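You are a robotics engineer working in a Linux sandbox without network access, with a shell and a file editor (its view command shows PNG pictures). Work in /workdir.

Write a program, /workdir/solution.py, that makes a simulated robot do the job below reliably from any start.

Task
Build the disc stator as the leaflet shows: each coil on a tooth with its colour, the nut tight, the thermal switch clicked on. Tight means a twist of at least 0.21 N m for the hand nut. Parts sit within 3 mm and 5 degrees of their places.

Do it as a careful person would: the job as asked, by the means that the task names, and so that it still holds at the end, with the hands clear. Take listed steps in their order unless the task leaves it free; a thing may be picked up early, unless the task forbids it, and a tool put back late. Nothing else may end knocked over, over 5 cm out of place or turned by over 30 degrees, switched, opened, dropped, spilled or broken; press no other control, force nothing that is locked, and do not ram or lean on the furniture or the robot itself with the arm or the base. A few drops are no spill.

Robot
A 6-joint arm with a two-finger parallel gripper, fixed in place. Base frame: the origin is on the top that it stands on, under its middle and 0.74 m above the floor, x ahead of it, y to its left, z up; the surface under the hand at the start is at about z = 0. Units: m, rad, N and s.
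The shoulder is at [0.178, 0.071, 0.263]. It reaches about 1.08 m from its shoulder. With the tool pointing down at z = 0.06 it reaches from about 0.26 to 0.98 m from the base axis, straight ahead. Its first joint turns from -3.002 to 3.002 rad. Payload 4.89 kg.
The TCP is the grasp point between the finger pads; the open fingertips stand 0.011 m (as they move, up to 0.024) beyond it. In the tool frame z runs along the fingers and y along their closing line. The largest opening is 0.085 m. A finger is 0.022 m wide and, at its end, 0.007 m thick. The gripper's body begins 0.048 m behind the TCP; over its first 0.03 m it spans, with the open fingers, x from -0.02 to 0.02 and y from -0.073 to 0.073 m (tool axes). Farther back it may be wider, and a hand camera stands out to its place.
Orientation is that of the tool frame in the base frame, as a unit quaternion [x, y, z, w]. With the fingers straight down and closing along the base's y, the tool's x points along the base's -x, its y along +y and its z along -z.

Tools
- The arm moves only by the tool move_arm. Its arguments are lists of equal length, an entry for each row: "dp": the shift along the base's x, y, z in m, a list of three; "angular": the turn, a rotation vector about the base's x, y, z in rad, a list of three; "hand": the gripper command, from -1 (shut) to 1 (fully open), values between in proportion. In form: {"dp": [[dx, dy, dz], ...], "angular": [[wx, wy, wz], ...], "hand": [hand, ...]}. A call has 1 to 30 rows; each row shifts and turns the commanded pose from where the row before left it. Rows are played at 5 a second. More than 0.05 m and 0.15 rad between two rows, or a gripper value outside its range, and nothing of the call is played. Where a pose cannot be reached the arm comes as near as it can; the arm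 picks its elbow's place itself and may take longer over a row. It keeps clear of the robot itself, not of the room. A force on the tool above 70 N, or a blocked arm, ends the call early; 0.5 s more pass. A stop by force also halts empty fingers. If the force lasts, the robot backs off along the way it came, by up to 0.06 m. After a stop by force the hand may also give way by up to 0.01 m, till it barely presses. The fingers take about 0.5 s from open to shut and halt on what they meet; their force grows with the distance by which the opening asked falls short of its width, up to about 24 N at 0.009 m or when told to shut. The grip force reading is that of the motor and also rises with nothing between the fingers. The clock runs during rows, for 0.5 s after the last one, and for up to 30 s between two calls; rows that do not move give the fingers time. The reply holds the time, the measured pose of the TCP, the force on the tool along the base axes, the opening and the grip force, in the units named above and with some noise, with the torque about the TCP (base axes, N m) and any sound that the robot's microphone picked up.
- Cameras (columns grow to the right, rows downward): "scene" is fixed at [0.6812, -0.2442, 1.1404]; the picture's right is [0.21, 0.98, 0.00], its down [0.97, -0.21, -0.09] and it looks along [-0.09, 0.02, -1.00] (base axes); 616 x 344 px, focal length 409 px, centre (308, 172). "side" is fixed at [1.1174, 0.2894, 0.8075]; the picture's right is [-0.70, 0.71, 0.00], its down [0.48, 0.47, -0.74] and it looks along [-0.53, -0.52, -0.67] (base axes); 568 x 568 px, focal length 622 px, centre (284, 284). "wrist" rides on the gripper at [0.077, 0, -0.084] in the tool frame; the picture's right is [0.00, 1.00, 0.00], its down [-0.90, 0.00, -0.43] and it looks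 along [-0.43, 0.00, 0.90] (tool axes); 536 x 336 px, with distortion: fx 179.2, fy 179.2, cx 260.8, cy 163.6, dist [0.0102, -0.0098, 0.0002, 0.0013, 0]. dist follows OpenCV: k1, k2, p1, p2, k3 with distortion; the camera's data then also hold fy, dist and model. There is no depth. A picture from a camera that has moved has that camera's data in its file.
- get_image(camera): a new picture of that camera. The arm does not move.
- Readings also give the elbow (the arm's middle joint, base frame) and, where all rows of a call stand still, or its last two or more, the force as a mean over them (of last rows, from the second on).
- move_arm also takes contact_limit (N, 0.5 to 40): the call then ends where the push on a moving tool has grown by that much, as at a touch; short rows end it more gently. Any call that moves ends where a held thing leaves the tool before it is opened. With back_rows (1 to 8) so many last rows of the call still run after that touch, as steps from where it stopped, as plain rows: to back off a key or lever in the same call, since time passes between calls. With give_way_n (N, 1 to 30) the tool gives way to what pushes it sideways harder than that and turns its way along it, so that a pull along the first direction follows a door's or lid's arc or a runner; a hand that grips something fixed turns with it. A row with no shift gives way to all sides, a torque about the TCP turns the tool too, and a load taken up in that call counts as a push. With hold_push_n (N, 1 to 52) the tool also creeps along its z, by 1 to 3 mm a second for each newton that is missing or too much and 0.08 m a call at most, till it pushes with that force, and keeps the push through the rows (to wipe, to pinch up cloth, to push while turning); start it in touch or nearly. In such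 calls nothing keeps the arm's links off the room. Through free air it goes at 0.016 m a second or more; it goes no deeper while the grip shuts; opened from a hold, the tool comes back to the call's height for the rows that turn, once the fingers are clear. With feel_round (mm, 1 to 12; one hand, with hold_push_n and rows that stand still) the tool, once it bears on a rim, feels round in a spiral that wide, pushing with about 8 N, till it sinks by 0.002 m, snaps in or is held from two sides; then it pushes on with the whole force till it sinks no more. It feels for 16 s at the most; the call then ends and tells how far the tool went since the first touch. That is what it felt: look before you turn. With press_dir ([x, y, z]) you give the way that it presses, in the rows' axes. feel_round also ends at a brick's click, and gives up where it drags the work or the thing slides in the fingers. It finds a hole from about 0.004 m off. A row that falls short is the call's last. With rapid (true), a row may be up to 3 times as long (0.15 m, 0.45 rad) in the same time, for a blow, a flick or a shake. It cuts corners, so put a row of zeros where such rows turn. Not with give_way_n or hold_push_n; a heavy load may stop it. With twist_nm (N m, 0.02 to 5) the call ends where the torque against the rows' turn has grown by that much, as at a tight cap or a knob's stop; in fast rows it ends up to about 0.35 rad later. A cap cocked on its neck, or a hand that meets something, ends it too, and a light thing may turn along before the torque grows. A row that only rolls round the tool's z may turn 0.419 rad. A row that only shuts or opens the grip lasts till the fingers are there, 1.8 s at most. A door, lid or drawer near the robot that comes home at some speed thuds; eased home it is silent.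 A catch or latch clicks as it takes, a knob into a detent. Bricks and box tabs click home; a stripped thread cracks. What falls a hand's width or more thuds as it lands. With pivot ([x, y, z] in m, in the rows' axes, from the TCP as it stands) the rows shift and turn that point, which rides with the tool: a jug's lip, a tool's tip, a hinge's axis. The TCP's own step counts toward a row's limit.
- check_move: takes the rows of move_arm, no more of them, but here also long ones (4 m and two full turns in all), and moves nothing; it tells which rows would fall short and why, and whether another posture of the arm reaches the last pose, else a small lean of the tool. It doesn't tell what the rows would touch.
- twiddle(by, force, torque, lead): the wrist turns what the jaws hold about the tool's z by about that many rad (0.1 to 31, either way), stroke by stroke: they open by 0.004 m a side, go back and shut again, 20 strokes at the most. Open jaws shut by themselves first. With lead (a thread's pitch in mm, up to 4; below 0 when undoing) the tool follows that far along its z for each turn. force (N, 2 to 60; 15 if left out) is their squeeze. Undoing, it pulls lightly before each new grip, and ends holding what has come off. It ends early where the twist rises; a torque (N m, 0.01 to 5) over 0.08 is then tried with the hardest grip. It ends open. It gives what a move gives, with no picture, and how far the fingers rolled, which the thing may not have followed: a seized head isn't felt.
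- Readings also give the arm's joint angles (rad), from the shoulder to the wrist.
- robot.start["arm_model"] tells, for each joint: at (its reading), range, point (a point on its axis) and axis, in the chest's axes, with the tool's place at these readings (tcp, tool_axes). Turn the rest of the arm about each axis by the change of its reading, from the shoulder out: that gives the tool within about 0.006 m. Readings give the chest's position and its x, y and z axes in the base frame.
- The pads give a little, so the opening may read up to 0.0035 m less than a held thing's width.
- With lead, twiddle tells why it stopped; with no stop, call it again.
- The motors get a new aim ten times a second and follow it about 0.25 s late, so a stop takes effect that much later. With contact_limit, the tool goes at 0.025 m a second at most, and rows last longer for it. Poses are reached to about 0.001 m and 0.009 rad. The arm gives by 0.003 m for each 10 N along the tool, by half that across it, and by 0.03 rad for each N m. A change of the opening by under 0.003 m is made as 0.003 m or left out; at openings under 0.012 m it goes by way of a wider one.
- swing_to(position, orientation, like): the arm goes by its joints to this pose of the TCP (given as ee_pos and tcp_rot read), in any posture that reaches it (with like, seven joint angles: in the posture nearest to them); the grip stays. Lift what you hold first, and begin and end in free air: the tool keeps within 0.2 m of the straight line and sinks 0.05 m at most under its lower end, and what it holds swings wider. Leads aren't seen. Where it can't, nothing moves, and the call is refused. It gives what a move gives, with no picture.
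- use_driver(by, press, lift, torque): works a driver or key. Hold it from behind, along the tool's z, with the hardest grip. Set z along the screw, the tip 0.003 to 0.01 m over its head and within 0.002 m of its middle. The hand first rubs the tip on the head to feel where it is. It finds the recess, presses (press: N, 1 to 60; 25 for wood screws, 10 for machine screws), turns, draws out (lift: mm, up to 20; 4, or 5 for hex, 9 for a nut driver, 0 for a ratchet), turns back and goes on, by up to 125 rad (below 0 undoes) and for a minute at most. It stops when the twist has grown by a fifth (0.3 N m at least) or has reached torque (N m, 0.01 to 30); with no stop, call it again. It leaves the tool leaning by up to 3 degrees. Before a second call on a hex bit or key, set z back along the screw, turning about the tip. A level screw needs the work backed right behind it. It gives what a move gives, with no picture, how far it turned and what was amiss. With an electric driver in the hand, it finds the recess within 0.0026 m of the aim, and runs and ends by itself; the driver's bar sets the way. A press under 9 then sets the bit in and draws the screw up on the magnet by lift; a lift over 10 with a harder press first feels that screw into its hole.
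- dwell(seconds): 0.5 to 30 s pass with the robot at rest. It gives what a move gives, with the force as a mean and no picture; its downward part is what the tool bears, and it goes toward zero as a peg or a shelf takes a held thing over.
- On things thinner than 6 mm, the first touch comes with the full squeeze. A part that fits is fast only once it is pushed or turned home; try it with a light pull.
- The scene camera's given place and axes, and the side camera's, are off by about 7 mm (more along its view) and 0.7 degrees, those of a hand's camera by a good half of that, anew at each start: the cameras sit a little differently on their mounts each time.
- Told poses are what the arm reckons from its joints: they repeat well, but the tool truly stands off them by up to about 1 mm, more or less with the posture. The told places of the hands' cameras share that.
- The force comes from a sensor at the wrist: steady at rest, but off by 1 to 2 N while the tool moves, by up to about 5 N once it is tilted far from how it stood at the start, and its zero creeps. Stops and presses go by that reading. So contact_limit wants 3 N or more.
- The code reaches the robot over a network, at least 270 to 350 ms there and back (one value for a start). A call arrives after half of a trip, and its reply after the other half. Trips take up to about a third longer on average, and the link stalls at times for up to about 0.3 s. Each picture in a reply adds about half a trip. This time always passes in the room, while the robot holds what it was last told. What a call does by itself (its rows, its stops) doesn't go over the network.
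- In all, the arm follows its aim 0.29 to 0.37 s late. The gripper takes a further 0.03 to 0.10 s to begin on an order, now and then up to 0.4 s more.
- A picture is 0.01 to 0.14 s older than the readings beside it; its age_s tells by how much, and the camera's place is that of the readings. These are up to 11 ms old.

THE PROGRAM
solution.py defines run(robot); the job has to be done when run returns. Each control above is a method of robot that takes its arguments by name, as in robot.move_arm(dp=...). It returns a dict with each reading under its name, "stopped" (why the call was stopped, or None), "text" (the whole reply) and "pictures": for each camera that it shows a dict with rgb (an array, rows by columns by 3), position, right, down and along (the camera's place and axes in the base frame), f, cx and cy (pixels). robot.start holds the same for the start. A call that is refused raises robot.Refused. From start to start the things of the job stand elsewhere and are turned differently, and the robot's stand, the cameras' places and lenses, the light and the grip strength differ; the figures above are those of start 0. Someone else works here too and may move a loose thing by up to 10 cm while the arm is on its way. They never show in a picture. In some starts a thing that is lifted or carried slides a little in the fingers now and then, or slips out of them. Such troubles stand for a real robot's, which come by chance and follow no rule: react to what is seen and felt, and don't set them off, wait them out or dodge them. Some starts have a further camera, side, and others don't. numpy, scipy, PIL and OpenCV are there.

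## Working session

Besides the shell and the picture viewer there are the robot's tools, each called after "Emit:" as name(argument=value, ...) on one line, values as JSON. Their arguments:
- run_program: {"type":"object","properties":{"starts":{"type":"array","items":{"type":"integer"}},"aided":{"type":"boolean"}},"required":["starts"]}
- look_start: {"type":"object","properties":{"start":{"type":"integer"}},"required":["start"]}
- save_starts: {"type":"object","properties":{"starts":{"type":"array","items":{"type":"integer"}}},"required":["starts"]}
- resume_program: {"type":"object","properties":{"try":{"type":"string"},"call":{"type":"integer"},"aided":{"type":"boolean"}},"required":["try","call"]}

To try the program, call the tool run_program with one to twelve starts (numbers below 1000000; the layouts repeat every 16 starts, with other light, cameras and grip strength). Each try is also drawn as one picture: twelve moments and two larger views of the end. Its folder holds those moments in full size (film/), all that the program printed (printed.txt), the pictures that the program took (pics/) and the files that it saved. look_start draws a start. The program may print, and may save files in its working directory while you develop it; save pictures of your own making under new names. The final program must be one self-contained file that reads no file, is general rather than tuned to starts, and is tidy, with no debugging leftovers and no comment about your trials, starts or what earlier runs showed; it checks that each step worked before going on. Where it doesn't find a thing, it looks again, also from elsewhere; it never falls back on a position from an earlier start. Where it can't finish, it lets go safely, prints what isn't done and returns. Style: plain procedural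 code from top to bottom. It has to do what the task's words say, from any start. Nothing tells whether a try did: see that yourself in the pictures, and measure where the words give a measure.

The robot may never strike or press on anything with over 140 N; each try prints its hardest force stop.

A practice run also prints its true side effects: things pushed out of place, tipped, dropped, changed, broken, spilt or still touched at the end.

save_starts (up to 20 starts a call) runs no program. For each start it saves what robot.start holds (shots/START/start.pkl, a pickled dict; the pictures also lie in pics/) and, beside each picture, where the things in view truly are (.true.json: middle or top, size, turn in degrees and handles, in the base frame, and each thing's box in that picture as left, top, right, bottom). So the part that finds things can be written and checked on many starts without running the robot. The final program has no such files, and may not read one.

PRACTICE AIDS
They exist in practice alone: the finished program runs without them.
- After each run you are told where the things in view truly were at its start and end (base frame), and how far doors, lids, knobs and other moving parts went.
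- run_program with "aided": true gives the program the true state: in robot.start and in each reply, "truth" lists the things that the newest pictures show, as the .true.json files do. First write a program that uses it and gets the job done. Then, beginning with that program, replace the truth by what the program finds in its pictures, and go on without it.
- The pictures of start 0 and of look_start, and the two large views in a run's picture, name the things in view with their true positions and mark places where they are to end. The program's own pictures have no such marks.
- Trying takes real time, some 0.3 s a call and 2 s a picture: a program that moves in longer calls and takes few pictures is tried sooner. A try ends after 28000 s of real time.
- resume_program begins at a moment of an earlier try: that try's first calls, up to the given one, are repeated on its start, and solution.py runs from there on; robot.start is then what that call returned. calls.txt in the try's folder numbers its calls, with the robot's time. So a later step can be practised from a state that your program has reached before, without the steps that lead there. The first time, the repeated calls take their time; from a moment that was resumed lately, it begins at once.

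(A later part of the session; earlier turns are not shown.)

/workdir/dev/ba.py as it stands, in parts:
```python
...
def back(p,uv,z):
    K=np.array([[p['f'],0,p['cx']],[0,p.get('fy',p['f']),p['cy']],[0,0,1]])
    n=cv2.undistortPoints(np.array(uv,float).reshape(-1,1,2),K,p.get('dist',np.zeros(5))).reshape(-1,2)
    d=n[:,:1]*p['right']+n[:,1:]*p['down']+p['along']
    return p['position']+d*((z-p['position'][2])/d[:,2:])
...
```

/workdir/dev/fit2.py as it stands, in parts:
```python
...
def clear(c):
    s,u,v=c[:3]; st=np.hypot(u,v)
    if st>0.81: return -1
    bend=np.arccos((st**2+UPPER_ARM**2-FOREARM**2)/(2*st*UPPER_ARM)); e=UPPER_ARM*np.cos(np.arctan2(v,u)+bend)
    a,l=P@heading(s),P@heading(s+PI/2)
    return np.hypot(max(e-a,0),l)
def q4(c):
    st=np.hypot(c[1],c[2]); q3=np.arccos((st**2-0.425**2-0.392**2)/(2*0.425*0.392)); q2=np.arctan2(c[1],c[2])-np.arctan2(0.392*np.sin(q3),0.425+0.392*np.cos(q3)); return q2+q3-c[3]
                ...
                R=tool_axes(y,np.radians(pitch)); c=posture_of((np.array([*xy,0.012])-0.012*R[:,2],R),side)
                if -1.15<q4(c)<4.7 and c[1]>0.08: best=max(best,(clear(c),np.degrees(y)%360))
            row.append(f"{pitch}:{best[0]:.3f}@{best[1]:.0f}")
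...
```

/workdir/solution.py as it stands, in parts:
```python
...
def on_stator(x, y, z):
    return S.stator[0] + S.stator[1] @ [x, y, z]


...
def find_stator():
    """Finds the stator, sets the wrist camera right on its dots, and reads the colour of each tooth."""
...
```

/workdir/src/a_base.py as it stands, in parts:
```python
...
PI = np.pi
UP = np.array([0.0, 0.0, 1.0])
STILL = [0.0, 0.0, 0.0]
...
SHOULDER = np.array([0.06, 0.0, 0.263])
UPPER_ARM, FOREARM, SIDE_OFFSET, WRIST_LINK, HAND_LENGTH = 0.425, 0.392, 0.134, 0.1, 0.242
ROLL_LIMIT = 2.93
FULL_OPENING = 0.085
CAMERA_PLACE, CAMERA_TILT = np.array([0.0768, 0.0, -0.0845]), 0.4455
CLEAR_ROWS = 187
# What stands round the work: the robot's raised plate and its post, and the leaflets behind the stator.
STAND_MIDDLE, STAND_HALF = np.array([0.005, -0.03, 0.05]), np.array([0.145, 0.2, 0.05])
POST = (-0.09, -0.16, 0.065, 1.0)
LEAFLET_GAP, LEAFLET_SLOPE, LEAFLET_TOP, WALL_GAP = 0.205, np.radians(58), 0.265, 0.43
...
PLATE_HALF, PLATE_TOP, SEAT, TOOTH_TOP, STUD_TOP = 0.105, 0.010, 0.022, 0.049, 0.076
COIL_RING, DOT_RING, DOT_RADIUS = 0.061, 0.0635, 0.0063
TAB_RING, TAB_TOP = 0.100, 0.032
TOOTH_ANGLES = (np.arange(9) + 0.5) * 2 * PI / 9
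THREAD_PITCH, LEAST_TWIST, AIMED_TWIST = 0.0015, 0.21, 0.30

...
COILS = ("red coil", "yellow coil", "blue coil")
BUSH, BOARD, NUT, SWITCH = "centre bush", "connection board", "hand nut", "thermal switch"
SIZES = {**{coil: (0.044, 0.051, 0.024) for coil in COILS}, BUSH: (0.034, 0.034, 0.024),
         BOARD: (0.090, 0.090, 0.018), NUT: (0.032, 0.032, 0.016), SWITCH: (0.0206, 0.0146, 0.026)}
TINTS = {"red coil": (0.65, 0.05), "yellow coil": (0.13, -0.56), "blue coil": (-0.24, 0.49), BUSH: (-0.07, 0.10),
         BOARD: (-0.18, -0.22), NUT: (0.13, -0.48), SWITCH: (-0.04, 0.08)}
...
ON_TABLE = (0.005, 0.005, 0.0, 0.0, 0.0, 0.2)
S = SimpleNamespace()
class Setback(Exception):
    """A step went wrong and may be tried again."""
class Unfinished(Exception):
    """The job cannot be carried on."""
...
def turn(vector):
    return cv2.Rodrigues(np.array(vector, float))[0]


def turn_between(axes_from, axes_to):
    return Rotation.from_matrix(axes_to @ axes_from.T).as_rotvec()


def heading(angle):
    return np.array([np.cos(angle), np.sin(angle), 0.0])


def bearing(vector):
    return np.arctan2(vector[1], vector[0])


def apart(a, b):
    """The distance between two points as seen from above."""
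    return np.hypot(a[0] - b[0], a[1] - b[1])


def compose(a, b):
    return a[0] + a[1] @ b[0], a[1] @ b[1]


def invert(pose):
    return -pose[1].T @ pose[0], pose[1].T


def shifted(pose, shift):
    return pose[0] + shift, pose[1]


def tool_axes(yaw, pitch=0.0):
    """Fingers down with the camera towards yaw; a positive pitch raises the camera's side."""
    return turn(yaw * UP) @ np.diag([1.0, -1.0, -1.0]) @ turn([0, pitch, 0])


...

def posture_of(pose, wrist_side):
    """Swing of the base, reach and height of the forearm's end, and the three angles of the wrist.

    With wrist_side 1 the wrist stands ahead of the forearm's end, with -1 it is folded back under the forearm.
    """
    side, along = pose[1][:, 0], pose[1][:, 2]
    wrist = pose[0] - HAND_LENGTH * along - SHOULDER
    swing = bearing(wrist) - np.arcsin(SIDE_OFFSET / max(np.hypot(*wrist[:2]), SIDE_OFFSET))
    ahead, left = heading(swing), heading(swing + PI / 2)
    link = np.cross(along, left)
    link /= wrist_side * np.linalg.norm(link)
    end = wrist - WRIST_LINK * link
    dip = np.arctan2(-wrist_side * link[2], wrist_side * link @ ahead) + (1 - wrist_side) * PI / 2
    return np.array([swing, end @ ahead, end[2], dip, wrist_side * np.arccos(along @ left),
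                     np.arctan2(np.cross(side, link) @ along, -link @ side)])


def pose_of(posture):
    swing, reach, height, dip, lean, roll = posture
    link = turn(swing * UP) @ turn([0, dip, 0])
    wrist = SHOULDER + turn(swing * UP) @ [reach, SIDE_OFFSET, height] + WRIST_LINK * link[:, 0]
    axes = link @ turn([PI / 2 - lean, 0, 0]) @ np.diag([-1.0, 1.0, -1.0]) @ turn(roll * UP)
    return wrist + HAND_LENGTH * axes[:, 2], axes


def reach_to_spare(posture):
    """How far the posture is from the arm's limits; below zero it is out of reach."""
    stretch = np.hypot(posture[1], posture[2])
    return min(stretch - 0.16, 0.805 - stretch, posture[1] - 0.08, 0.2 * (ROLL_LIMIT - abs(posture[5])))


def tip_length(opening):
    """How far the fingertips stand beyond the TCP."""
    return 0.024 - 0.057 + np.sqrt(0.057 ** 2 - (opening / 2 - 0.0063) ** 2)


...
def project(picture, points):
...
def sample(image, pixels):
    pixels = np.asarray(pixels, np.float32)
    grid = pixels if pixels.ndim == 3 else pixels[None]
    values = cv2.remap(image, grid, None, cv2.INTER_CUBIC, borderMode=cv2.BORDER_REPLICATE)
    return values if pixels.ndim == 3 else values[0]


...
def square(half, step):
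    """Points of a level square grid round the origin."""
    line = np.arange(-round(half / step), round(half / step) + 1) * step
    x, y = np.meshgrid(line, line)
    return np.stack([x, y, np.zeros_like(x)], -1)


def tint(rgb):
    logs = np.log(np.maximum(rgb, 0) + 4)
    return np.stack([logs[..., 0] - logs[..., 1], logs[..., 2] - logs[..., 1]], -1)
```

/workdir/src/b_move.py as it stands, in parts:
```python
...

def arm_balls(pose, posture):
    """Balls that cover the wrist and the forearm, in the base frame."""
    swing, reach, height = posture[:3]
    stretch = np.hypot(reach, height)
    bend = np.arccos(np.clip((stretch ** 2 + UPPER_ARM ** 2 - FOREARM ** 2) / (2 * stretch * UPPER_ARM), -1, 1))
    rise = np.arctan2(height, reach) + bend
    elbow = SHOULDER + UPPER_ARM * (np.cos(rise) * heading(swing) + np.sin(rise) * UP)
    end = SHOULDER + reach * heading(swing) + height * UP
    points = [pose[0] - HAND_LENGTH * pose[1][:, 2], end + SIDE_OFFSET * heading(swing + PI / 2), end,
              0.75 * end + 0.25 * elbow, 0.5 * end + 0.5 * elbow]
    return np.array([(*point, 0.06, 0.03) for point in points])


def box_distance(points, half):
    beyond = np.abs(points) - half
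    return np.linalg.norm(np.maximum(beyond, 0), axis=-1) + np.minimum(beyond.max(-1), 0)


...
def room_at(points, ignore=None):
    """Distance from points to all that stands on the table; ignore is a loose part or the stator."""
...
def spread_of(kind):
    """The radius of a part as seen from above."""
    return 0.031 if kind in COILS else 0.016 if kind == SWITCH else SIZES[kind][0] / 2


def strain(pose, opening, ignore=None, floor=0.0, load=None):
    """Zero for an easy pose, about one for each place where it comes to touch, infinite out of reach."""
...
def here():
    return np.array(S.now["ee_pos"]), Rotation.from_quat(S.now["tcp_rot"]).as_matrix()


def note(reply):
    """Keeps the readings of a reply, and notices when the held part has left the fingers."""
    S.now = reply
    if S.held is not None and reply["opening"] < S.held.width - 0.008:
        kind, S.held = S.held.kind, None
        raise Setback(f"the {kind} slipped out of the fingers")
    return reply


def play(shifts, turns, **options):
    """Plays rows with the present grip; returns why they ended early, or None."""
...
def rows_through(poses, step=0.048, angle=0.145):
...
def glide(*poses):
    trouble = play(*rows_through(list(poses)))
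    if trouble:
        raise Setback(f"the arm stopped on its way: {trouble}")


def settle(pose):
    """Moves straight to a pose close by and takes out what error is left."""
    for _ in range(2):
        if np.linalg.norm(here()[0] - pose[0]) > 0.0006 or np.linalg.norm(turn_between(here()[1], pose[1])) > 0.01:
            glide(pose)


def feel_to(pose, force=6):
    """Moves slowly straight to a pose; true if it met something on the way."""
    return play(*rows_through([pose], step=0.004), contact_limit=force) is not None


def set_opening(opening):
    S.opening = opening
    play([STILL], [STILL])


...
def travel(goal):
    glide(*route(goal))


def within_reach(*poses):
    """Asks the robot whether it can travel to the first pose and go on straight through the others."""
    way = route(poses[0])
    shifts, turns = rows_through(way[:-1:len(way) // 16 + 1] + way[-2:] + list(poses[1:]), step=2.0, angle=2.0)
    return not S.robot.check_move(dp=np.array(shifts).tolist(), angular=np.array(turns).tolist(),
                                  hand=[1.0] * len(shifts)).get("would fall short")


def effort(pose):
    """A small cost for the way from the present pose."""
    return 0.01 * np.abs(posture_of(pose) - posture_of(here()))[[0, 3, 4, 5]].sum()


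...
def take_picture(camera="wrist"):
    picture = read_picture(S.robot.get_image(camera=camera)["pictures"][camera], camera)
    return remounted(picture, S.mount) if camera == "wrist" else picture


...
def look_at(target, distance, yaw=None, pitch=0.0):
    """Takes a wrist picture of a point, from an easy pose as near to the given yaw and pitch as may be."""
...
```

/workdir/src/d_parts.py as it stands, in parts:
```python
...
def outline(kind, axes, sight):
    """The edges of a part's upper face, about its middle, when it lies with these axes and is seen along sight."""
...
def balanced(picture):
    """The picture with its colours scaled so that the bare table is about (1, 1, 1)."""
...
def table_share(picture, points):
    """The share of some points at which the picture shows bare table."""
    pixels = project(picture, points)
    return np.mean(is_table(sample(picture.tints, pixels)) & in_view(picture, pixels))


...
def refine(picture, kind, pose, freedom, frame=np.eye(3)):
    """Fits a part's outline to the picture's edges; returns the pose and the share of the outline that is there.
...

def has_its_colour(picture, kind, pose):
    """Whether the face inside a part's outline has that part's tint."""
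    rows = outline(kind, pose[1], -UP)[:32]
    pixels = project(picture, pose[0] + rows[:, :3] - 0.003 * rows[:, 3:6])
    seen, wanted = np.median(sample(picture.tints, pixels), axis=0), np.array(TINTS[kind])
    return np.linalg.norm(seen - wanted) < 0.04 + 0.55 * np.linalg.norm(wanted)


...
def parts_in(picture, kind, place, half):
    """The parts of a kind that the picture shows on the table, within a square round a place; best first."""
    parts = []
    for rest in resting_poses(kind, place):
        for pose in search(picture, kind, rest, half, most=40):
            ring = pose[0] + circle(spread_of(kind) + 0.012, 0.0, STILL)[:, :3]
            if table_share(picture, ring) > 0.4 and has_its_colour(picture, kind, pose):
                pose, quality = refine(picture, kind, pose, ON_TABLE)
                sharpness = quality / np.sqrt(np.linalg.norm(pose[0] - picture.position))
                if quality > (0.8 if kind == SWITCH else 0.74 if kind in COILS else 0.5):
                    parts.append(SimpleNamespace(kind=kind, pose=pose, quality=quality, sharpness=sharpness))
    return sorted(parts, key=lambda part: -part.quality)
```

```bash
cd /workdir/dev; python3 - <<'E'
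s=open('fit2.py').read()
s=s.replace("return np.hypot(max(e-a,0),l)","lo,hi=min(e,u),max(e,u); d=np.hypot(max(lo-a,a-hi,0),l); d2=np.hypot(a-u,l-np.clip(l,0,0.134)); return min(d,d2)")
s=s.replace("if -1.15<q4(c)<4.7 and c[1]>0.08","if 0.16<np.hypot(c[1],c[2])<0.8 and -1.15<q4(c)<4.7 and c[1]>0.08")
open('fit2.py','w').write(s)
E
python3 fit2.py
```

```text
nut13 1 0:0.035@350 15:0.067@300 25:0.090@290 35:0.111@300 45:0.131@310 50:0.143@310 55:0.154@310
nut13 -1 0:0.086@290 15:0.128@30 25:0.153@0 35:0.177@340 45:0.202@330 50:0.216@320 55:0.229@310
blue13 1 0:0.027@353 15:0.058@353 25:0.073@353 35:0.084@353 45:0.096@353 50:0.105@353 55:0.115@353
blue13 -1 0:0.043@353 15:0.089@353 25:0.122@353 35:0.162@313 45:0.204@313 50:0.225@313 55:0.244@313
board13 1 0:0.035@130 15:0.068@150 25:0.092@150 35:0.118@170 45:0.152@190 50:0.170@190 55:0.188@190
board13 -1 0:0.112@130 15:0.156@90 25:0.176@130 35:0.197@140 45:0.214@150 50:0.217@160 55:0.229@160
yel7 1 0:0.041@359 15:0.074@289 25:0.073@289 35:0.086@359 45:0.106@359 50:0.118@359 55:0.130@359
yel7 -1 0:0.081@359 15:0.123@359 25:0.151@359 35:0.154@289 45:0.191@289 50:0.211@289 55:0.231@289
board7 1 0:0.042@350 15:0.074@160 25:0.099@170 35:0.131@190 45:0.164@180 50:0.181@180 55:0.197@180
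board7 -1 0:0.081@130 15:0.131@110 25:0.164@110 35:0.193@130 45:0.217@150 50:0.232@150 55:0.241@160
nut7 1 0:-1.000@0 15:0.069@140 25:0.080@150 35:0.108@170 45:0.133@180 50:0.144@150 55:0.157@160
nut7 -1 0:0.017@350 15:0.082@320 25:0.118@330 35:0.151@340 45:0.185@150 50:0.208@150 55:0.230@160
yel13 1 0:0.070@345 15:0.104@165 25:0.127@165 35:0.153@165 45:0.180@165 50:0.192@165 55:0.205@165
yel13 -1 0:0.093@125 15:0.146@125 25:0.181@125 35:0.206@165 45:0.241@165 50:0.258@165 55:0.273@165
yel4 1 0:0.074@322 15:0.104@142 25:0.126@212 35:0.147@142 45:0.171@142 50:0.183@142 55:0.196@142
yel4 -1 0:0.103@212 15:0.153@142 25:0.188@142 35:0.221@142 45:0.167@212 50:0.179@212 55:0.192@212
```

```bash
cd /workdir/dev; python3 - <<'E'
s=open('fit2.py').read()
s=s.replace("return min(d,d2)","return min(d,d2) if l<0.02 else 0")
open('fit2.py','w').write(s)
E
python3 fit2.py
```

```text
nut13 1 0:0.000@350 15:0.018@190 25:0.042@200 35:0.069@180 45:0.102@170 50:0.116@170 55:0.126@160
nut13 -1 0:0.000@350 15:0.119@80 25:0.140@90 35:0.147@120 45:0.164@130 50:0.177@130 55:0.180@140
blue13 1 0:0.000@353 15:0.017@63 25:0.034@133 35:0.054@133 45:0.077@133 50:0.090@133 55:0.102@133
blue13 -1 0:0.000@353 15:0.081@63 25:0.110@63 35:0.119@133 45:0.155@133 50:0.172@133 55:0.187@133
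board13 1 0:0.035@130 15:0.068@150 25:0.092@150 35:0.118@170 45:0.152@190 50:0.170@190 55:0.188@190
board13 -1 0:0.112@130 15:0.156@90 25:0.176@130 35:0.197@140 45:0.214@150 50:0.217@160 55:0.229@160
yel7 1 0:0.000@359 15:0.017@179 25:0.029@179 35:0.056@179 45:0.074@69 50:0.088@69 55:0.103@69
yel7 -1 0:0.000@359 15:0.097@109 25:0.120@109 35:0.146@109 45:0.064@179 50:0.076@179 55:0.088@179
board7 1 0:0.042@350 15:0.074@160 25:0.099@170 35:0.131@190 45:0.164@180 50:0.181@180 55:0.197@180
board7 -1 0:0.081@130 15:0.131@110 25:0.164@110 35:0.193@130 45:0.217@150 50:0.232@150 55:0.241@160
nut7 1 0:-1.000@0 15:0.069@140 25:0.080@150 35:0.108@170 45:0.133@180 50:0.144@150 55:0.157@160
nut7 -1 0:0.017@350 15:0.044@140 25:0.091@130 35:0.138@140 45:0.185@150 50:0.208@150 55:0.230@160
yel13 1 0:0.070@345 15:0.104@165 25:0.127@165 35:0.153@165 45:0.180@165 50:0.192@165 55:0.205@165
yel13 -1 0:0.093@125 15:0.146@125 25:0.181@125 35:0.206@165 45:0.241@165 50:0.258@165 55:0.273@165
yel4 1 0:0.074@322 15:0.104@142 25:0.126@212 35:0.147@142 45:0.171@142 50:0.183@142 55:0.196@142
yel4 -1 0:0.103@212 15:0.153@142 25:0.188@142 35:0.221@142 45:0.167@212 50:0.179@212 55:0.192@212
```

```bash
cd /workdir/src; python3 - <<'E'
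s=open('a_base.py').read()
s=s.replace('''STAND_MIDDLE, STAND_HALF = np.array([0.005, -0.03, 0.05]), np.array([0.145, 0.2, 0.05])
POST = (-0.09, -0.16, 0.065, 1.0)''','''STAND_MIDDLE, STAND_HALF = np.array([0.015, -0.02, 0.08]), np.array([0.135, 0.195, 0.02])
POST = (-0.087, -0.17, 0.03, 1.0)''')
a=s.index('def posture_of'); b=s.index('def pose_of')
s=s[:a]+'''def posture_of(pose):
    """Swing of the base, reach and height of the forearm's end, and the three angles of the wrist."""
    side, along = pose[1][:, 0], pose[1][:, 2]
    wrist = pose[0] - HAND_LENGTH * along - SHOULDER
    swing = bearing(wrist) - np.arcsin(SIDE_OFFSET / max(np.hypot(*wrist[:2]), SIDE_OFFSET))
    ahead, left = heading(swing), heading(swing + PI / 2)
    link = np.cross(along, left)
    link /= np.linalg.norm(link)
    end = wrist - WRIST_LINK * link
    return np.array([swing, end @ ahead, end[2], np.arctan2(-link[2], link @ ahead), np.arccos(along @ left),
                     np.arctan2(np.cross(side, link) @ along, -link @ side)])


'''+s[b:]
a=s.index('def reach_to_spare'); b=s.index('def tip_length')
s=s[:a]+'''def elbow_of(posture):
    """Reach and height of the elbow."""
    stretch = np.hypot(posture[1], posture[2])
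    bend = np.arccos(np.clip((stretch ** 2 + UPPER_ARM ** 2 - FOREARM ** 2) / (2 * stretch * UPPER_ARM), -1, 1))
    return UPPER_ARM * heading(np.arctan2(posture[2], posture[1]) + bend)[:2]


def reach_to_spare(posture):
    """How far the posture is from the arm's limits and the forearm from the post; below zero it is out of reach."""
    stretch = np.hypot(posture[1], posture[2])
    ahead, left, _ = (np.array(POST[:3]) - SHOULDER) @ turn(posture[0] * UP)
    post = np.hypot(max(min(elbow_of(posture)[0], posture[1]) - ahead, 0), min(left, 0))
    return min(stretch - 0.16, 0.805 - stretch, posture[1] - 0.08, 0.2 * (ROLL_LIMIT - abs(posture[5])), post - 0.082)


'''+s[b:]
s=s.replace('''def tool_axes(''','''def backed(pose, distance):
    """The tool pose drawn back along the fingers."""
    return shifted(pose, -distance * pose[1][:, 2])


def tool_axes(''')
open('a_base.py','w').write(s)
s=open('b_move.py').read()
a=s.index('def arm_balls'); b=s.index('def box_distance')
s=s[:a]+'''def arm_balls(pose, posture):
    """Balls that cover the wrist and the forearm, in the base frame."""
    elbow, end = (SHOULDER + reach * heading(posture[0]) + height * UP
                  for reach, height in (elbow_of(posture), posture[1:3]))
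    wrist = [pose[0] - HAND_LENGTH * pose[1][:, 2], end + SIDE_OFFSET * heading(posture[0] + PI / 2), end]
    return np.array([(*point, 0.06, 0.03) for point in wrist]
                    + [(*(end + share * (elbow - end)), 0.045, 0.01) for share in (0.25, 0.5)])


'''+s[b:]
s=s.replace('''        kind, S.held = S.held.kind, None
''','''        kind, S.held, S.last_seen = S.held.kind, None, here()[0] * [1, 1, 0]
''')
open('b_move.py','w').write(s)
E
cat > e_find.py <<'E'


# ---------------------------------------------------------------- keeping track of the loose parts

def forget(part):
    S.loose = [other for other in S.loose if other is not part]
    S.last_seen = part.pose[0] * [1, 1, 0]


def note_parts(picture, place, half):
    """Brings the list of loose parts up to date within a square; where two finds overlap the larger counts."""
    picture = balanced(picture)
    S.views = S.views[-40:] + [picture]
    S.loose = [part for part in S.loose if table_share(picture, face_points(part.kind, part.pose)) < 0.8]
    for kind in SIZES:
        for part in parts_in(picture, kind, place, half):
            overlap = [apart(other.pose[0], part.pose[0]) < 0.7 * (spread_of(kind) + spread_of(other.kind))
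                       for other in S.loose]
            if all((spread_of(kind), part.sharpness) > (spread_of(other.kind), other.sharpness)
                   for other, clash in zip(S.loose, overlap) if clash):
                S.loose = [other for other, clash in zip(S.loose, overlap) if not clash] + [part]
    log('parts', [(p.kind[:6], p.pose[0], round(p.quality, 2)) for p in S.loose if apart(p.pose[0], place) < half])


def survey(distance, yaw=None):
    """Looks over the table round the stator, place by place; yields after each picture."""
    places = [(0.12, 0.3), (-0.1, 0.3), (-0.14, 0), (-0.1, -0.3), (0.12, -0.3), (0.12, 0)]
    if distance < 0.3:
        places = [(x, side * y) for x, side in ((0.28, 1), (0.07, -1), (-0.14, 1)) for y in np.arange(-2, 3) * 0.24]
    for x, y in places:
        note_parts(look_at(on_stator(x, y, 0), distance, yaw), on_stator(x, y, 0), 0.85 * distance)
        yield


def known(kind):
    return [part for part in S.loose if part.kind == kind]


def look_for(kind, count):
    """Searches until so many loose parts of a kind are known: first where one was last seen, then everywhere."""
    for distance, yaw in ((0.28, None), (0.22, 0.0), (0.22, 2.1), (0.22, 4.2)):
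        if len(known(kind)) < count and S.last_seen is not None:
            note_parts(look_at(S.last_seen, distance, yaw), S.last_seen, 0.85 * distance)
    for distance, yaw in ((0.36, 0.0), (0.25, None), (0.25, 2.5)):
        if len(known(kind)) < count:
            any(len(known(kind)) >= count for _ in survey(distance, yaw))
    if len(known(kind)) < count:
        raise Unfinished(f"a {kind} was not found")


def follow(part, picture):
    """Corrects a part's pose from a close picture."""
    pose = part.pose
    for _ in range(2):
        pose, quality = refine(balanced(picture), part.kind, pose, ON_TABLE)
    log('follow', part.kind, pose[0], pose[0] - part.pose[0], turn_between(part.pose[1], pose[1])[2], quality)
    if quality < least_quality(part.kind) or not has_its_colour(balanced(picture), part.kind, pose):
        forget(part)
        note_parts(picture, part.pose[0], 0.16)
        raise Setback(f"the {part.kind} is not as it was seen before")
    part.pose = pose


def end_darkness(picture, pose, end):
    """How much darker the middle of one end of the switch is than its rim."""
    face = np.array([[x, y, end * SIZES[SWITCH][2] / 2] for x in (-0.003, 0, 0.003, -0.0088, 0.0088)
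                     for y in (-0.001, 0, 0.001)])
    green = sample(picture.rgb, project(picture, pose[0] + face @ pose[1].T))[:, 1]
    return 1 - green[:9].mean() / green[9:].mean()


def read_switch(part):
    """Makes sure how the switch lies, and turns its pose so that the socket is at the end against z."""
    picture = balanced(look_at(part.pose[0], 0.17, pitch=0.25))
    seen = parts_in(picture, SWITCH, part.pose[0], 0.02)
    if not seen:
        forget(part)
        raise Setback("the thermal switch is not where it was seen")
    part.pose, darkness = seen[0].pose, {}
    for end in (1, -1):
        normal = end * part.pose[1][:, 2]
        for yaw, pitch in ((bearing(normal), -0.4), (bearing(-normal), 0.85)):
            if abs(normal[2]) < 0.5 and end not in darkness:
                picture = look_at(part.pose[0], 0.17, yaw, pitch)
                follow(part, picture)
            sight = picture.position - part.pose[0]
            if normal @ sight > 0.4 * np.linalg.norm(sight):
                darkness[end] = end_darkness(picture, part.pose, end) - 0.15
    log('switch', part.pose, darkness)
    if not darkness:
        raise Setback("neither end of the thermal switch could be seen")
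    if darkness.get(1, 0) > darkness.get(-1, 0):
        part.pose = part.pose[0], part.pose[1] @ turn([PI, 0, 0])
    part.is_read = True
E
cat > f_handle.py <<'E'


# ---------------------------------------------------------------- picking up and putting down

def grips_on(part):
    """Where the fingers can close on a part: the middle, the direction and the width of each grip."""
    position, axes = part.pose
    if part.kind in COILS:
        return [(position, bearing(axes[:, 0]), 0.044)] + [
            (position + axes @ [0.0087, 0.0022 * side, 0], bearing(axes[:, 0]) + 1.222 * side, 0.048) for side in (1, -1)]
    if part.kind == SWITCH:
        return [(position, bearing(axes[:, k]), SIZES[SWITCH][k]) for k in (0, 1) if abs(axes[2, k]) < 0.5]
    return [(position, angle, 0.034 if part.kind == BUSH else 0.032) for angle in np.arange(12) * PI / 12]


def grasps_on(part, grips, pitches, tip_height):
    """Tool poses for some grips, in the part's frame, with the fingertips so high above the part's foot."""
    grasps = []
    for middle, direction, width in grips:
        for yaw in (direction + PI / 2, direction - PI / 2):
            for pitch in pitches:
                axes = tool_axes(yaw, pitch)
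                tip = middle * [1, 1, 0] + 0.008 * np.sin(pitch) * heading(yaw)
                tip[2] = tip_height + 0.011 * abs(np.sin(pitch))
                pose = backed((tip, axes), tip_length(width))
                cost = sum(strain(backed(pose, back), width + GRIP_PLAY, part) for back in (0, 0.05, LOOK_BACK))
                grasps.append(SimpleNamespace(pose=compose(invert(part.pose), pose), width=width, pitch=pitch,
                                              cost=cost + 0.3 * pitch ** 2 + effort(pose)))
    return [grasp for grasp in grasps if grasp.cost < np.inf]


def can_grasp(part, grasp):
    pose = compose(part.pose, grasp.pose)
    return within_reach(backed(pose, LOOK_BACK), pose)


def plan_fitting(part, seats):
    """The easiest upright grasp that also suits one of the seats, and that seat; or None."""
    if part.pose[1][2, 2] < 0.9:
        return None
    options = []
    grips = grips_on(part)[:1] if part.kind in COILS + (SWITCH,) else grips_on(part)
    grasps = {height: grasps_on(part, grips, [0.0], height) for height in {seat.tip_height for seat in seats}}
    for seat in seats:
        for grasp in grasps[seat.tip_height]:
            for yaw in seat.turns:
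                pose = seat.pose[0], turn(yaw * UP) @ seat.pose[1]
                tool = compose(pose, grasp.pose)
                cost = sum(strain(backed(tool, back), grasp.width + GRIP_PLAY, S.stator) for back in (0, 0.07))
                options.append((grasp.cost + cost + 0.01 * abs(posture_of(tool)[5]), grasp, pose))
    for cost, grasp, pose in sorted(options, key=lambda option: option[0])[:4]:
        tool = compose(pose, grasp.pose)
        if cost < 0.6 and can_grasp(part, grasp) and within_reach(backed(tool, 0.07), tool):
            return grasp, pose
    return None


def plan_shifting(part):
    """The easiest grasp for moving a part elsewhere, and the turn about the closing line that stands it up."""
    options = []
    pitches = np.radians([-45, -40, -30, -20, -10, 0, 10, 20, 30, 40, 45, 50, 55])
    for grasp in grasps_on(part, grips_on(part), pitches, 0.006 if part.kind == BOARD else 0.003):
        closing = part.pose[1] @ grasp.pose[1][:, 1]
        for tilt in (0, PI / 2, -PI / 2):
            axes = turn(tilt * closing) @ part.pose[1]
            if -0.8 < grasp.pitch + tilt < 1.0 and axes[2, 2] > min(part.pose[1][2, 2] + 0.5, 0.9):
                options.append((grasp.cost, grasp, axes))
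    for cost, grasp, axes in sorted(options, key=lambda option: option[0])[:25]:
        if cost < 6 and can_grasp(part, grasp):
            log('shift', part.kind, part.pose[0], cost, grasp.pitch, grasp.width)
            return grasp, axes
    raise Unfinished(f"a {part.kind} lies out of reach")


def pick(part, grasp):
    """Looks at a part once more from above the grasp, takes it and lifts it."""
    set_opening(grasp.width + GRIP_PLAY)
    travel(backed(compose(part.pose, grasp.pose), LOOK_BACK))
    follow(part, take_picture())
    pose = compose(part.pose, grasp.pose)
    glide(backed(pose, 0.035))
    settle(backed(pose, 0.035))
    if not feel_to(pose):
        set_opening(0.0)
    forget(part)
    log('grip', part.kind, S.now["opening"], here()[0] - pose[0])
    if abs(S.now["opening"] - grasp.width) > 0.004:
        let_go(grasp.width + GRIP_PLAY)
        raise Setback(f"the fingers did not close on the {part.kind}")
    position, axes = compose(invert(here()), part.pose)
    position[1] = invert(grasp.pose)[0][1]
    S.held = SimpleNamespace(kind=part.kind, width=S.now["opening"], pose=(position, axes), rest=part.pose[1])
    measure_grip((0.004, 0.0003, 0.0, 0.0, 0.0, 0.03), tool_axes(bearing(here()[1][:, 1]) + PI / 2))
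    glide(backed(pose, 0.06))


def measure_grip(freedom, frame):
    """Fits the held part's pose to a wrist picture; returns how much of it was seen and how far it has turned."""
    before = compose(here(), S.held.pose)
    pose, quality = refine(balanced(take_picture()), S.held.kind, before, freedom, frame)
    log('held', S.held.kind, (pose[0] - before[0]) @ frame * 1000, turn_between(before[1], pose[1]) @ frame, quality)
    if quality > 0.35:
        S.held.pose = compose(invert(here()), (pose[0], before[1]))
    return quality, np.linalg.norm(turn_between(before[1], pose[1]))


def let_go(opening):
    """Opens the fingers and draws them back."""
    S.held = None
    set_opening(opening)
    play(*rows_through([backed(here(), 0.06)]))


def free_spots(kind):
    """Bare places on the table that the upright hand reaches with ease, the handiest first."""
    disc = square(0.05, 0.0125).reshape(-1, 3)
    spots = []
    for x in np.arange(-0.12, 0.33, 0.03):
        for y in np.arange(-0.42, 0.43, 0.03):
            spot = on_stator(x, y, 0.0)
            room = room_at(spot[None] + 0.01 * UP)[0] - spread_of(kind)
            if room > 0.025 and any(table_share(view, spot + disc) > 0.97 for view in S.views):
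                cost = min(strain((spot + 0.03 * UP, tool_axes(bearing(spot) + yaw)), 0.06) for yaw in (2, 4))
                spots.append((cost + 0.3 * apart(spot, here()[0]) + 8 * max(0.08 - room, 0), spot))
    return [spot for cost, spot in sorted(spots, key=lambda spot: spot[0]) if cost < np.inf]


def put_down():
    """Sets the held part down on a free spot, lying as its entry rest tells, where it is easy to take again."""
    kind, options = S.held.kind, []
    for rank, spot in enumerate(free_spots(kind)[:30]):
        for yaw in np.arange(16) * PI / 8:
            axes = turn(yaw * UP) @ S.held.rest
            pose = spot + np.abs(axes[2]) @ SIZES[kind] / 2 * UP, axes
            tool = compose(pose, invert(S.held.pose))
            cost = sum(strain(backed(tool, back), S.held.width + GRIP_PLAY) for back in (0, 0.06))
            again = sum(min(strain((spot + 0.03 * UP, tool_axes(bearing(axes[:, 0]) + side)), 0.06), 0.3)
                        for side in (PI / 2, -PI / 2))
            options.append((cost + again + effort(tool) + 0.004 * rank, tool, pose))
    for cost, tool, pose in sorted(options, key=lambda option: option[0])[:20]:
        if cost < np.inf and within_reach(shifted(tool, 0.03 * UP), tool):
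            travel(shifted(tool, 0.03 * UP))
            feel_to(shifted(tool, -0.004 * UP), 5)
            log('down', kind, pose[0], cost, here()[0] - tool[0])
            let_go(S.held.width + GRIP_PLAY)
            S.loose.append(SimpleNamespace(kind=kind, pose=pose, quality=1.0, sharpness=0.0, is_read=False))
            return
    raise Unfinished(f"there is no free spot for the {kind}")


def fetch(kind, seats):
    """Takes a part so that it can go straight down on a seat, moving it first if need be; returns where it goes."""
    for _ in range(5):
        look_for(kind, len(seats))
        parts = sorted(known(kind), key=lambda part: -part.quality)[:len(seats)]
        parts.sort(key=lambda part: apart(part.pose[0], S.stator[0]))
        if kind == SWITCH and not parts[0].is_read:
            read_switch(parts[0])
        plan = plan_fitting(parts[0], seats)
        if plan:
            pick(parts[0], plan[0])
            return plan[1]
        grasp, rest = plan_shifting(parts[0])
        pick(parts[0], grasp)
        S.held.rest = rest
        put_down()
    raise Setback(f"the {kind} could not be laid ready")
E
cat > g_fit.py <<'E'


# ---------------------------------------------------------------- fitting

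def seats_for(kind):
    """Where parts of a kind belong, the turns in which they fit there, and how high to grip them for it."""
    def seat(radius, angle, foot, turns, tip_height):
        pose = on_stator(*(radius * heading(angle)[:2]), foot + SIZES[kind][2] / 2), turn(angle * UP) @ S.stator[1]
        return SimpleNamespace(pose=pose, turns=turns, tip_height=tip_height)

    if kind in COILS:
        return [seat(COIL_RING, angle, SEAT, [0.0], 0.013 if abs(np.cos(angle)) < 0.6 else 0.008)
                for angle, colour in zip(TOOTH_ANGLES, S.colours) if colour == kind]
    if kind == SWITCH:
        return [seat(TAB_RING, 0.0, SEAT, [PI / 2, -PI / 2], 0.008)]
    foot, tip_height = {BUSH: (SEAT, 0.009), BOARD: (0.046, 0.007), NUT: (0.064, 0.003)}[kind]
    return [seat(0.0, 0.0, foot, np.arange(8) * PI / 4, tip_height)]


def is_seated(picture, kind, seat):
    pose = seat.pose[0], turn(seat.turns[0] * UP) @ seat.pose[1]
    found, quality = refine(picture, kind, pose, (0.002, 0.002, 0.0, 0.0, 0.0, 0.03))
    tints = sample(picture.tints, project(picture, face_points(kind, pose)))
    share = np.mean(np.linalg.norm(tints - TINTS[kind], axis=1) < 0.04 + 0.55 * np.linalg.norm(TINTS[kind]))
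    log('seated', kind, (found[0] - pose[0]) * 1000, quality, share, np.median(tints, 0))
    return any(kind == k and apart(p, seat.pose[0]) < 0.001 for k, p in S.done)


def free_seats(kind):
    picture = balanced(look_at(on_stator(0.02, 0, TOOTH_TOP), 0.24, pitch=0.1))
    return [seat for seat in seats_for(kind) if not is_seated(picture, kind, seat)]


def bring_over(pose, height):
    """Carries the held part so high above a pose and checks its grip; returns the tool pose that seats it."""
    travel(shifted(compose(pose, invert(S.held.pose)), height * UP))
    quality, tilt = measure_grip((0.003, 0.0003, 0.002, 0.0, 0.1, 0.02), here()[1])
    if quality < 0.2 or tilt > 0.2:
        raise Setback(f"the {S.held.kind} has moved in the fingers")
    tool = compose(pose, invert(S.held.pose))
    settle(shifted(tool, height * UP))
    return tool


def press(force, **options):
    play([STILL] * 10, [STILL] * 10, hold_push_n=force, **options)


def slide_on(kind, pose):
    """Lowers a coil over its tooth, or the bush or the board over the stud."""
    entry = (TOOTH_TOP if kind in COILS else STUD_TOP) - pose[0][2] + SIZES[kind][2] / 2
    tool = bring_over(pose, entry + 0.012)
    feel_to(shifted(tool, -0.005 * UP))
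    log('slide', kind, (here()[0] - tool[0]) * 1000, S.now["force"])
    if here()[0][2] - tool[0][2] > 0.003:
        press(9, feel_round=3)
        feel_to((np.array([*here()[0][:2], tool[0][2] - 0.005]), here()[1]))
        log('slide again', kind, (here()[0] - tool[0]) * 1000, S.now["force"])
    if here()[0][2] - tool[0][2] > 0.003:
        glide(shifted(here(), entry * UP))
        raise Setback(f"the {kind} did not go down")
    let_go(S.held.width + 0.009)


def roll_to(angle, lead=0.0, **options):
    """Rolls the hand to an angle of its last joint, sinking by lead for each turn; returns why it stopped early."""
    way = angle - S.now["joint angles"][6]
    count = int(abs(way) / 0.4) + 1
    return play([-lead * way / count / (2 * PI) * UP] * count, [-way / count * UP] * count, **options)


def regrip_nut(width, axis):
    """Opens, rolls back and takes the nut again, gently so that it is not pushed aside."""
    set_opening(width + 0.010)
    roll_to(-NUT_STROKE)
    settle((np.array([*axis[:2], here()[0][2]]), here()[1]))
    for opening in width + np.array([0.004, 0.001, -0.002, -0.005]):
        set_opening(opening)


def screw_on_nut(pose):
    """Sets the nut on the stud, runs it down stroke by stroke and tightens it by the torque at the wrist."""
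    tool = bring_over(pose, STUD_TOP - 0.064 + 0.012)
    width = S.held.width
    feel_to(tool, 5)
    log('nut on', (here()[0] - tool[0]) * 1000, S.now["force"])
    if here()[0][2] - tool[0][2] > 0.0108:
        press(6, feel_round=2)
        log('nut felt', (here()[0] - tool[0]) * 1000, S.now["force"])
    roll_to(NUT_STROKE, hold_push_n=4)
    S.held, axis = None, here()[0]
    for _ in range(14):
        regrip_nut(width, axis)
        stop = roll_to(NUT_STROKE, THREAD_PITCH, twist_nm=0.1)
        log('stroke', stop, (here()[0] - tool[0]) * 1000, S.now["force"], S.now["moment"], S.now["opening"])
        if stop:
            break
    twist = tighten(width, axis)
    let_go(width + 0.012)
    if twist < LEAST_TWIST + 0.02:
        raise Setback("the hand nut did not come tight")


def tighten(width, axis):
    """Turns the nut on in small steps with the full grip; returns the greatest twist that it bore."""
    regrip_nut(width, axis)
    set_opening(0.0)
    zero, twists = S.robot.dwell(seconds=1)["moment"][2], [0.0]
    while len(twists) < 40 and twists[-1] < AIMED_TWIST:
        play([STILL] * 3, [-0.03 * UP, STILL, STILL])
        twists.append(abs(S.now["moment"][2] - zero))
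    log('twists', np.array(twists))
    return max(twists)


def click_on_switch(pose):
    """Presses the switch home on its tab and tries it with a light pull."""
    tool = bring_over(pose, 0.03)
    feel_to(tool, 5)
    log('switch on', (here()[0] - tool[0]) * 1000, S.now["force"])
    press(22, feel_round=2)
    log('pressed', (here()[0] - tool[0]) * 1000, S.now["force"], "snap" in S.now["text"])
    play([0.004 * UP], [STILL])
    log('eased', (here()[0] - tool[0]) * 1000, S.now["force"])
    let_go(S.held.width + 0.012)


def fit_one(kind, seats):
    pose = fetch(kind, seats)
    if kind == NUT:
        screw_on_nut(pose)
    elif kind == SWITCH:
        click_on_switch(pose)
    else:
        slide_on(kind, pose)
    S.done.append((kind, pose[0]))


def fit_all(kind):
    """Fits all parts of a kind, looking at the stator after each try."""
    for _ in range(14):
        try:
            if S.held is not None:
                put_down()
            seats = free_seats(kind)
            if not seats:
                return
            fit_one(kind, seats)
        except Setback as setback:
            print(f"Trying again: {setback}.")
            log('SETBACK', setback)
    raise Unfinished(f"the {kind} could not be fitted")


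def run(robot):
    S.robot, S.now, S.opening = robot, robot.start, FULL_OPENING
    S.held, S.loose, S.views, S.last_seen, S.done = None, [], [], None, []
    to_do = [*COILS, BUSH, BOARD, NUT, SWITCH]
    try:
        find_stator()
        list(survey(0.36))
        while to_do:
            fit_all(to_do[0])
            to_do.pop(0)
    except (Unfinished, Setback, robot.Refused) as reason:
        print(f"Stopped: {reason}. Not done: {', '.join(to_do)}.")
    else:
        print("The stator is built.")
E
python3 - <<'E'
s=open('a_base.py').read()
s=s.replace("THREAD_PITCH, LEAST_TWIST, AIMED_TWIST = 0.0015, 0.21, 0.30","THREAD_PITCH, NUT_STROKE, LEAST_TWIST, AIMED_TWIST = 0.0015, 2.8, 0.21, 0.30")
s=s.replace("FULL_OPENING = 0.085\n","FULL_OPENING, GRIP_PLAY, LOOK_BACK = 0.085, 0.014, 0.11\n")
open('a_base.py','w').write(s)
s=open('d_parts.py').read()
s=s.replace('''def has_its_colour(picture, kind, pose):
    """Whether the face inside a part's outline has that part's tint."""
    rows = outline(kind, pose[1], -UP)[:32]
    pixels = project(picture, pose[0] + rows[:, :3] - 0.003 * rows[:, 3:6])
    seen, wanted = np.median(sample(picture.tints, pixels), axis=0), np.array(TINTS[kind])
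    return np.linalg.norm(seen - wanted) < 0.04 + 0.55 * np.linalg.norm(wanted)
''','''def face_points(kind, pose):
    """Points on a part's upper face, just inside its outline."""
    rows = outline(kind, pose[1], -UP)[:40 if kind in COILS else 64 if kind == BOARD else 32]
    return pose[0] + rows[:, :3] - 0.003 * rows[:, 3:6]


def has_its_colour(picture, kind, pose):
    seen = np.median(sample(picture.tints, project(picture, face_points(kind, pose))), axis=0)
    return np.linalg.norm(seen - TINTS[kind]) < 0.04 + 0.55 * np.linalg.norm(TINTS[kind])


def least_quality(kind):
    return 0.8 if kind == SWITCH else 0.74 if kind in COILS else 0.5 if kind == BOARD else 0.6
''')
s=s.replace('''                if quality > (0.8 if kind == SWITCH else 0.74 if kind in COILS else 0.5):
                    parts.append(SimpleNamespace(kind=kind, pose=pose, quality=quality, sharpness=sharpness))''','''                if quality > least_quality(kind):
                    parts.append(SimpleNamespace(kind=kind, pose=pose, quality=quality, sharpness=sharpness,
                                                 is_read=False))''')
open('d_parts.py','w').write(s)
E
cat > z_log.py <<'E'


import pickle
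np.set_printoptions(precision=4, suppress=True, linewidth=200)
LOG = open('log.txt', 'w'); REC = []; TRUTH = {}
def fmt(x):
    if isinstance(x, (float, np.floating)): return f'{x:.4g}'
    if isinstance(x, np.ndarray) and x.ndim == 1: return '[' + ' '.join(f'{v:.4f}'.rstrip('0') if abs(x).max() < 1.2 else f'{v:.2f}' for v in x) + ']'
    if isinstance(x, (list, tuple)): return '(' + ' '.join(fmt(v) for v in x) + ')'
    return str(x).replace('\n', '')
def log(*a):
    print(f"{S.now['clock']:.0f} c{Spy.n} p{len(REC)-1}", *[fmt(x) for x in a], file=LOG, flush=True)
class Spy:
    n = 0
    def __init__(self, r): self.r = r; self.start = r.start; self.Refused = r.Refused
    def __getattr__(self, name):
        def call(**k):
            rep = getattr(self.r, name)(**k); Spy.n += 1
            if name == 'get_image':
                import inspect
                REC.append(dict(pic=rep['pictures'], truth=rep.get('truth'), now={a: b for a, b in S.now.items() if a not in ('pictures', 'truth')}, held=None if S.held is None else dict(vars(S.held)), by=[f.function for f in inspect.stack()[2:6]]))
            elif name == 'move_arm' and (rep['stopped'] and not any(o in k for o in ('contact_limit', 'twist_nm', 'hold_push_n')) or 'heard' in rep['text'] or 'out of reach' in rep['text']):
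                log('!!', rep['stopped'], [l for l in rep['text'].split('\n') if 'heard' in l or 'reach' in l], np.array(rep['ee_pos']))
            return rep
        return call
real_run = run
def run(robot):
    try:
        real_run(Spy(robot))
    finally:
        pickle.dump(dict(rec=REC, stator=S.stator, mount=S.mount, tint=S.table_tint, colours=S.colours), open('rec.pkl', 'wb'))
E
cat > ../mk.sh <<'E'
#!/bin/bash
cd /workdir/src
if [ "$1" = final ]; then cat [a-h]_*.py | grep -v '^ *log(' > ../solution.py; else cat [a-h]_*.py z_log.py $1 > ../solution.py; fi
python3 -c "compile(open('/workdir/solution.py').read(),'s','exec')"; wc -l ../solution.py
E
chmod +x ../mk.sh; ../mk.sh
```

```text
1138 ../solution.py
```

Emit:
run_program(starts=[9], aided=true)

```text
start 9: the program ran to its end; ended at 524 s after 298 calls; force stops 0; side effects: none; picture: runs/016_start9/film.png
truly, at the start (base frame, m): red coil middle [0.238, -0.229, 0.012], turned 167.0 degrees; yellow coil middle [0.705, -0.365, 0.012], turned -34.0 degrees; blue coil middle [0.921, -0.257, 0.012], turned 149.0 degrees; red coil middle [0.686, -0.158, 0.012], turned -23.0 degrees; yellow coil middle [0.78, -0.154, 0.012], turned 106.0 degrees; blue coil middle [0.497, -0.422, 0.012], turned -17.0 degrees; red coil middle [0.522, -0.111, 0.012], turned 40.0 degrees; yellow coil middle [0.413, -0.076, 0.012], turned 141.0 degrees; blue coil middle [0.17, -0.498, 0.012], turned -179.0 degrees; centre bush middle [0.623, -0.422, 0.012], turned -76.0 degrees; connection board middle [0.3, -0.327, 0.009], turned 89.0 degrees; hand nut middle [0.394, -0.415, 0.008], turned -84.0 degrees; thermal switch middle [0.794, -0.243, 0.008], turned 20.0 degrees
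truly, at the end (base frame, m): red coil middle [0.573, -0.255, 0.034], turned 30.0 degrees; yellow coil middle [0.541, -0.228, 0.034], turned 70.0 degrees; blue coil middle [0.481, -0.331, 0.034], turned -130.0 degrees; red coil middle [0.467, -0.254, 0.034], turned 149.0 degrees; yellow coil middle [0.559, -0.332, 0.034], turned -50.0 degrees; blue coil middle [0.58, -0.295, 0.034], turned -10.0 degrees; red coil middle [0.52, -0.346, 0.034], turned -90.0 degrees; yellow coil middle [0.46, -0.295, 0.034], turned -170.0 degrees; blue coil middle [0.17, -0.498, 0.012], turned -179.0 degrees; centre bush middle [0.623, -0.422, 0.012], turned -76.0 degrees; connection board middle [0.3, -0.327, 0.009], turned 89.0 degrees; hand nut middle [0.394, -0.415, 0.008], turned -84.0 degrees; thermal switch middle [0.794, -0.243, 0.008], turned 20.0 degrees; leaflet middle [0.489, -0.585, 0.133], turned 179.0 degrees
Trying again: the yellow coil slipped out of the fingers.
Stopped: a blue coil lies out of reach. Not done: blue coil, centre bush, connection board, hand nut, thermal switch.
```

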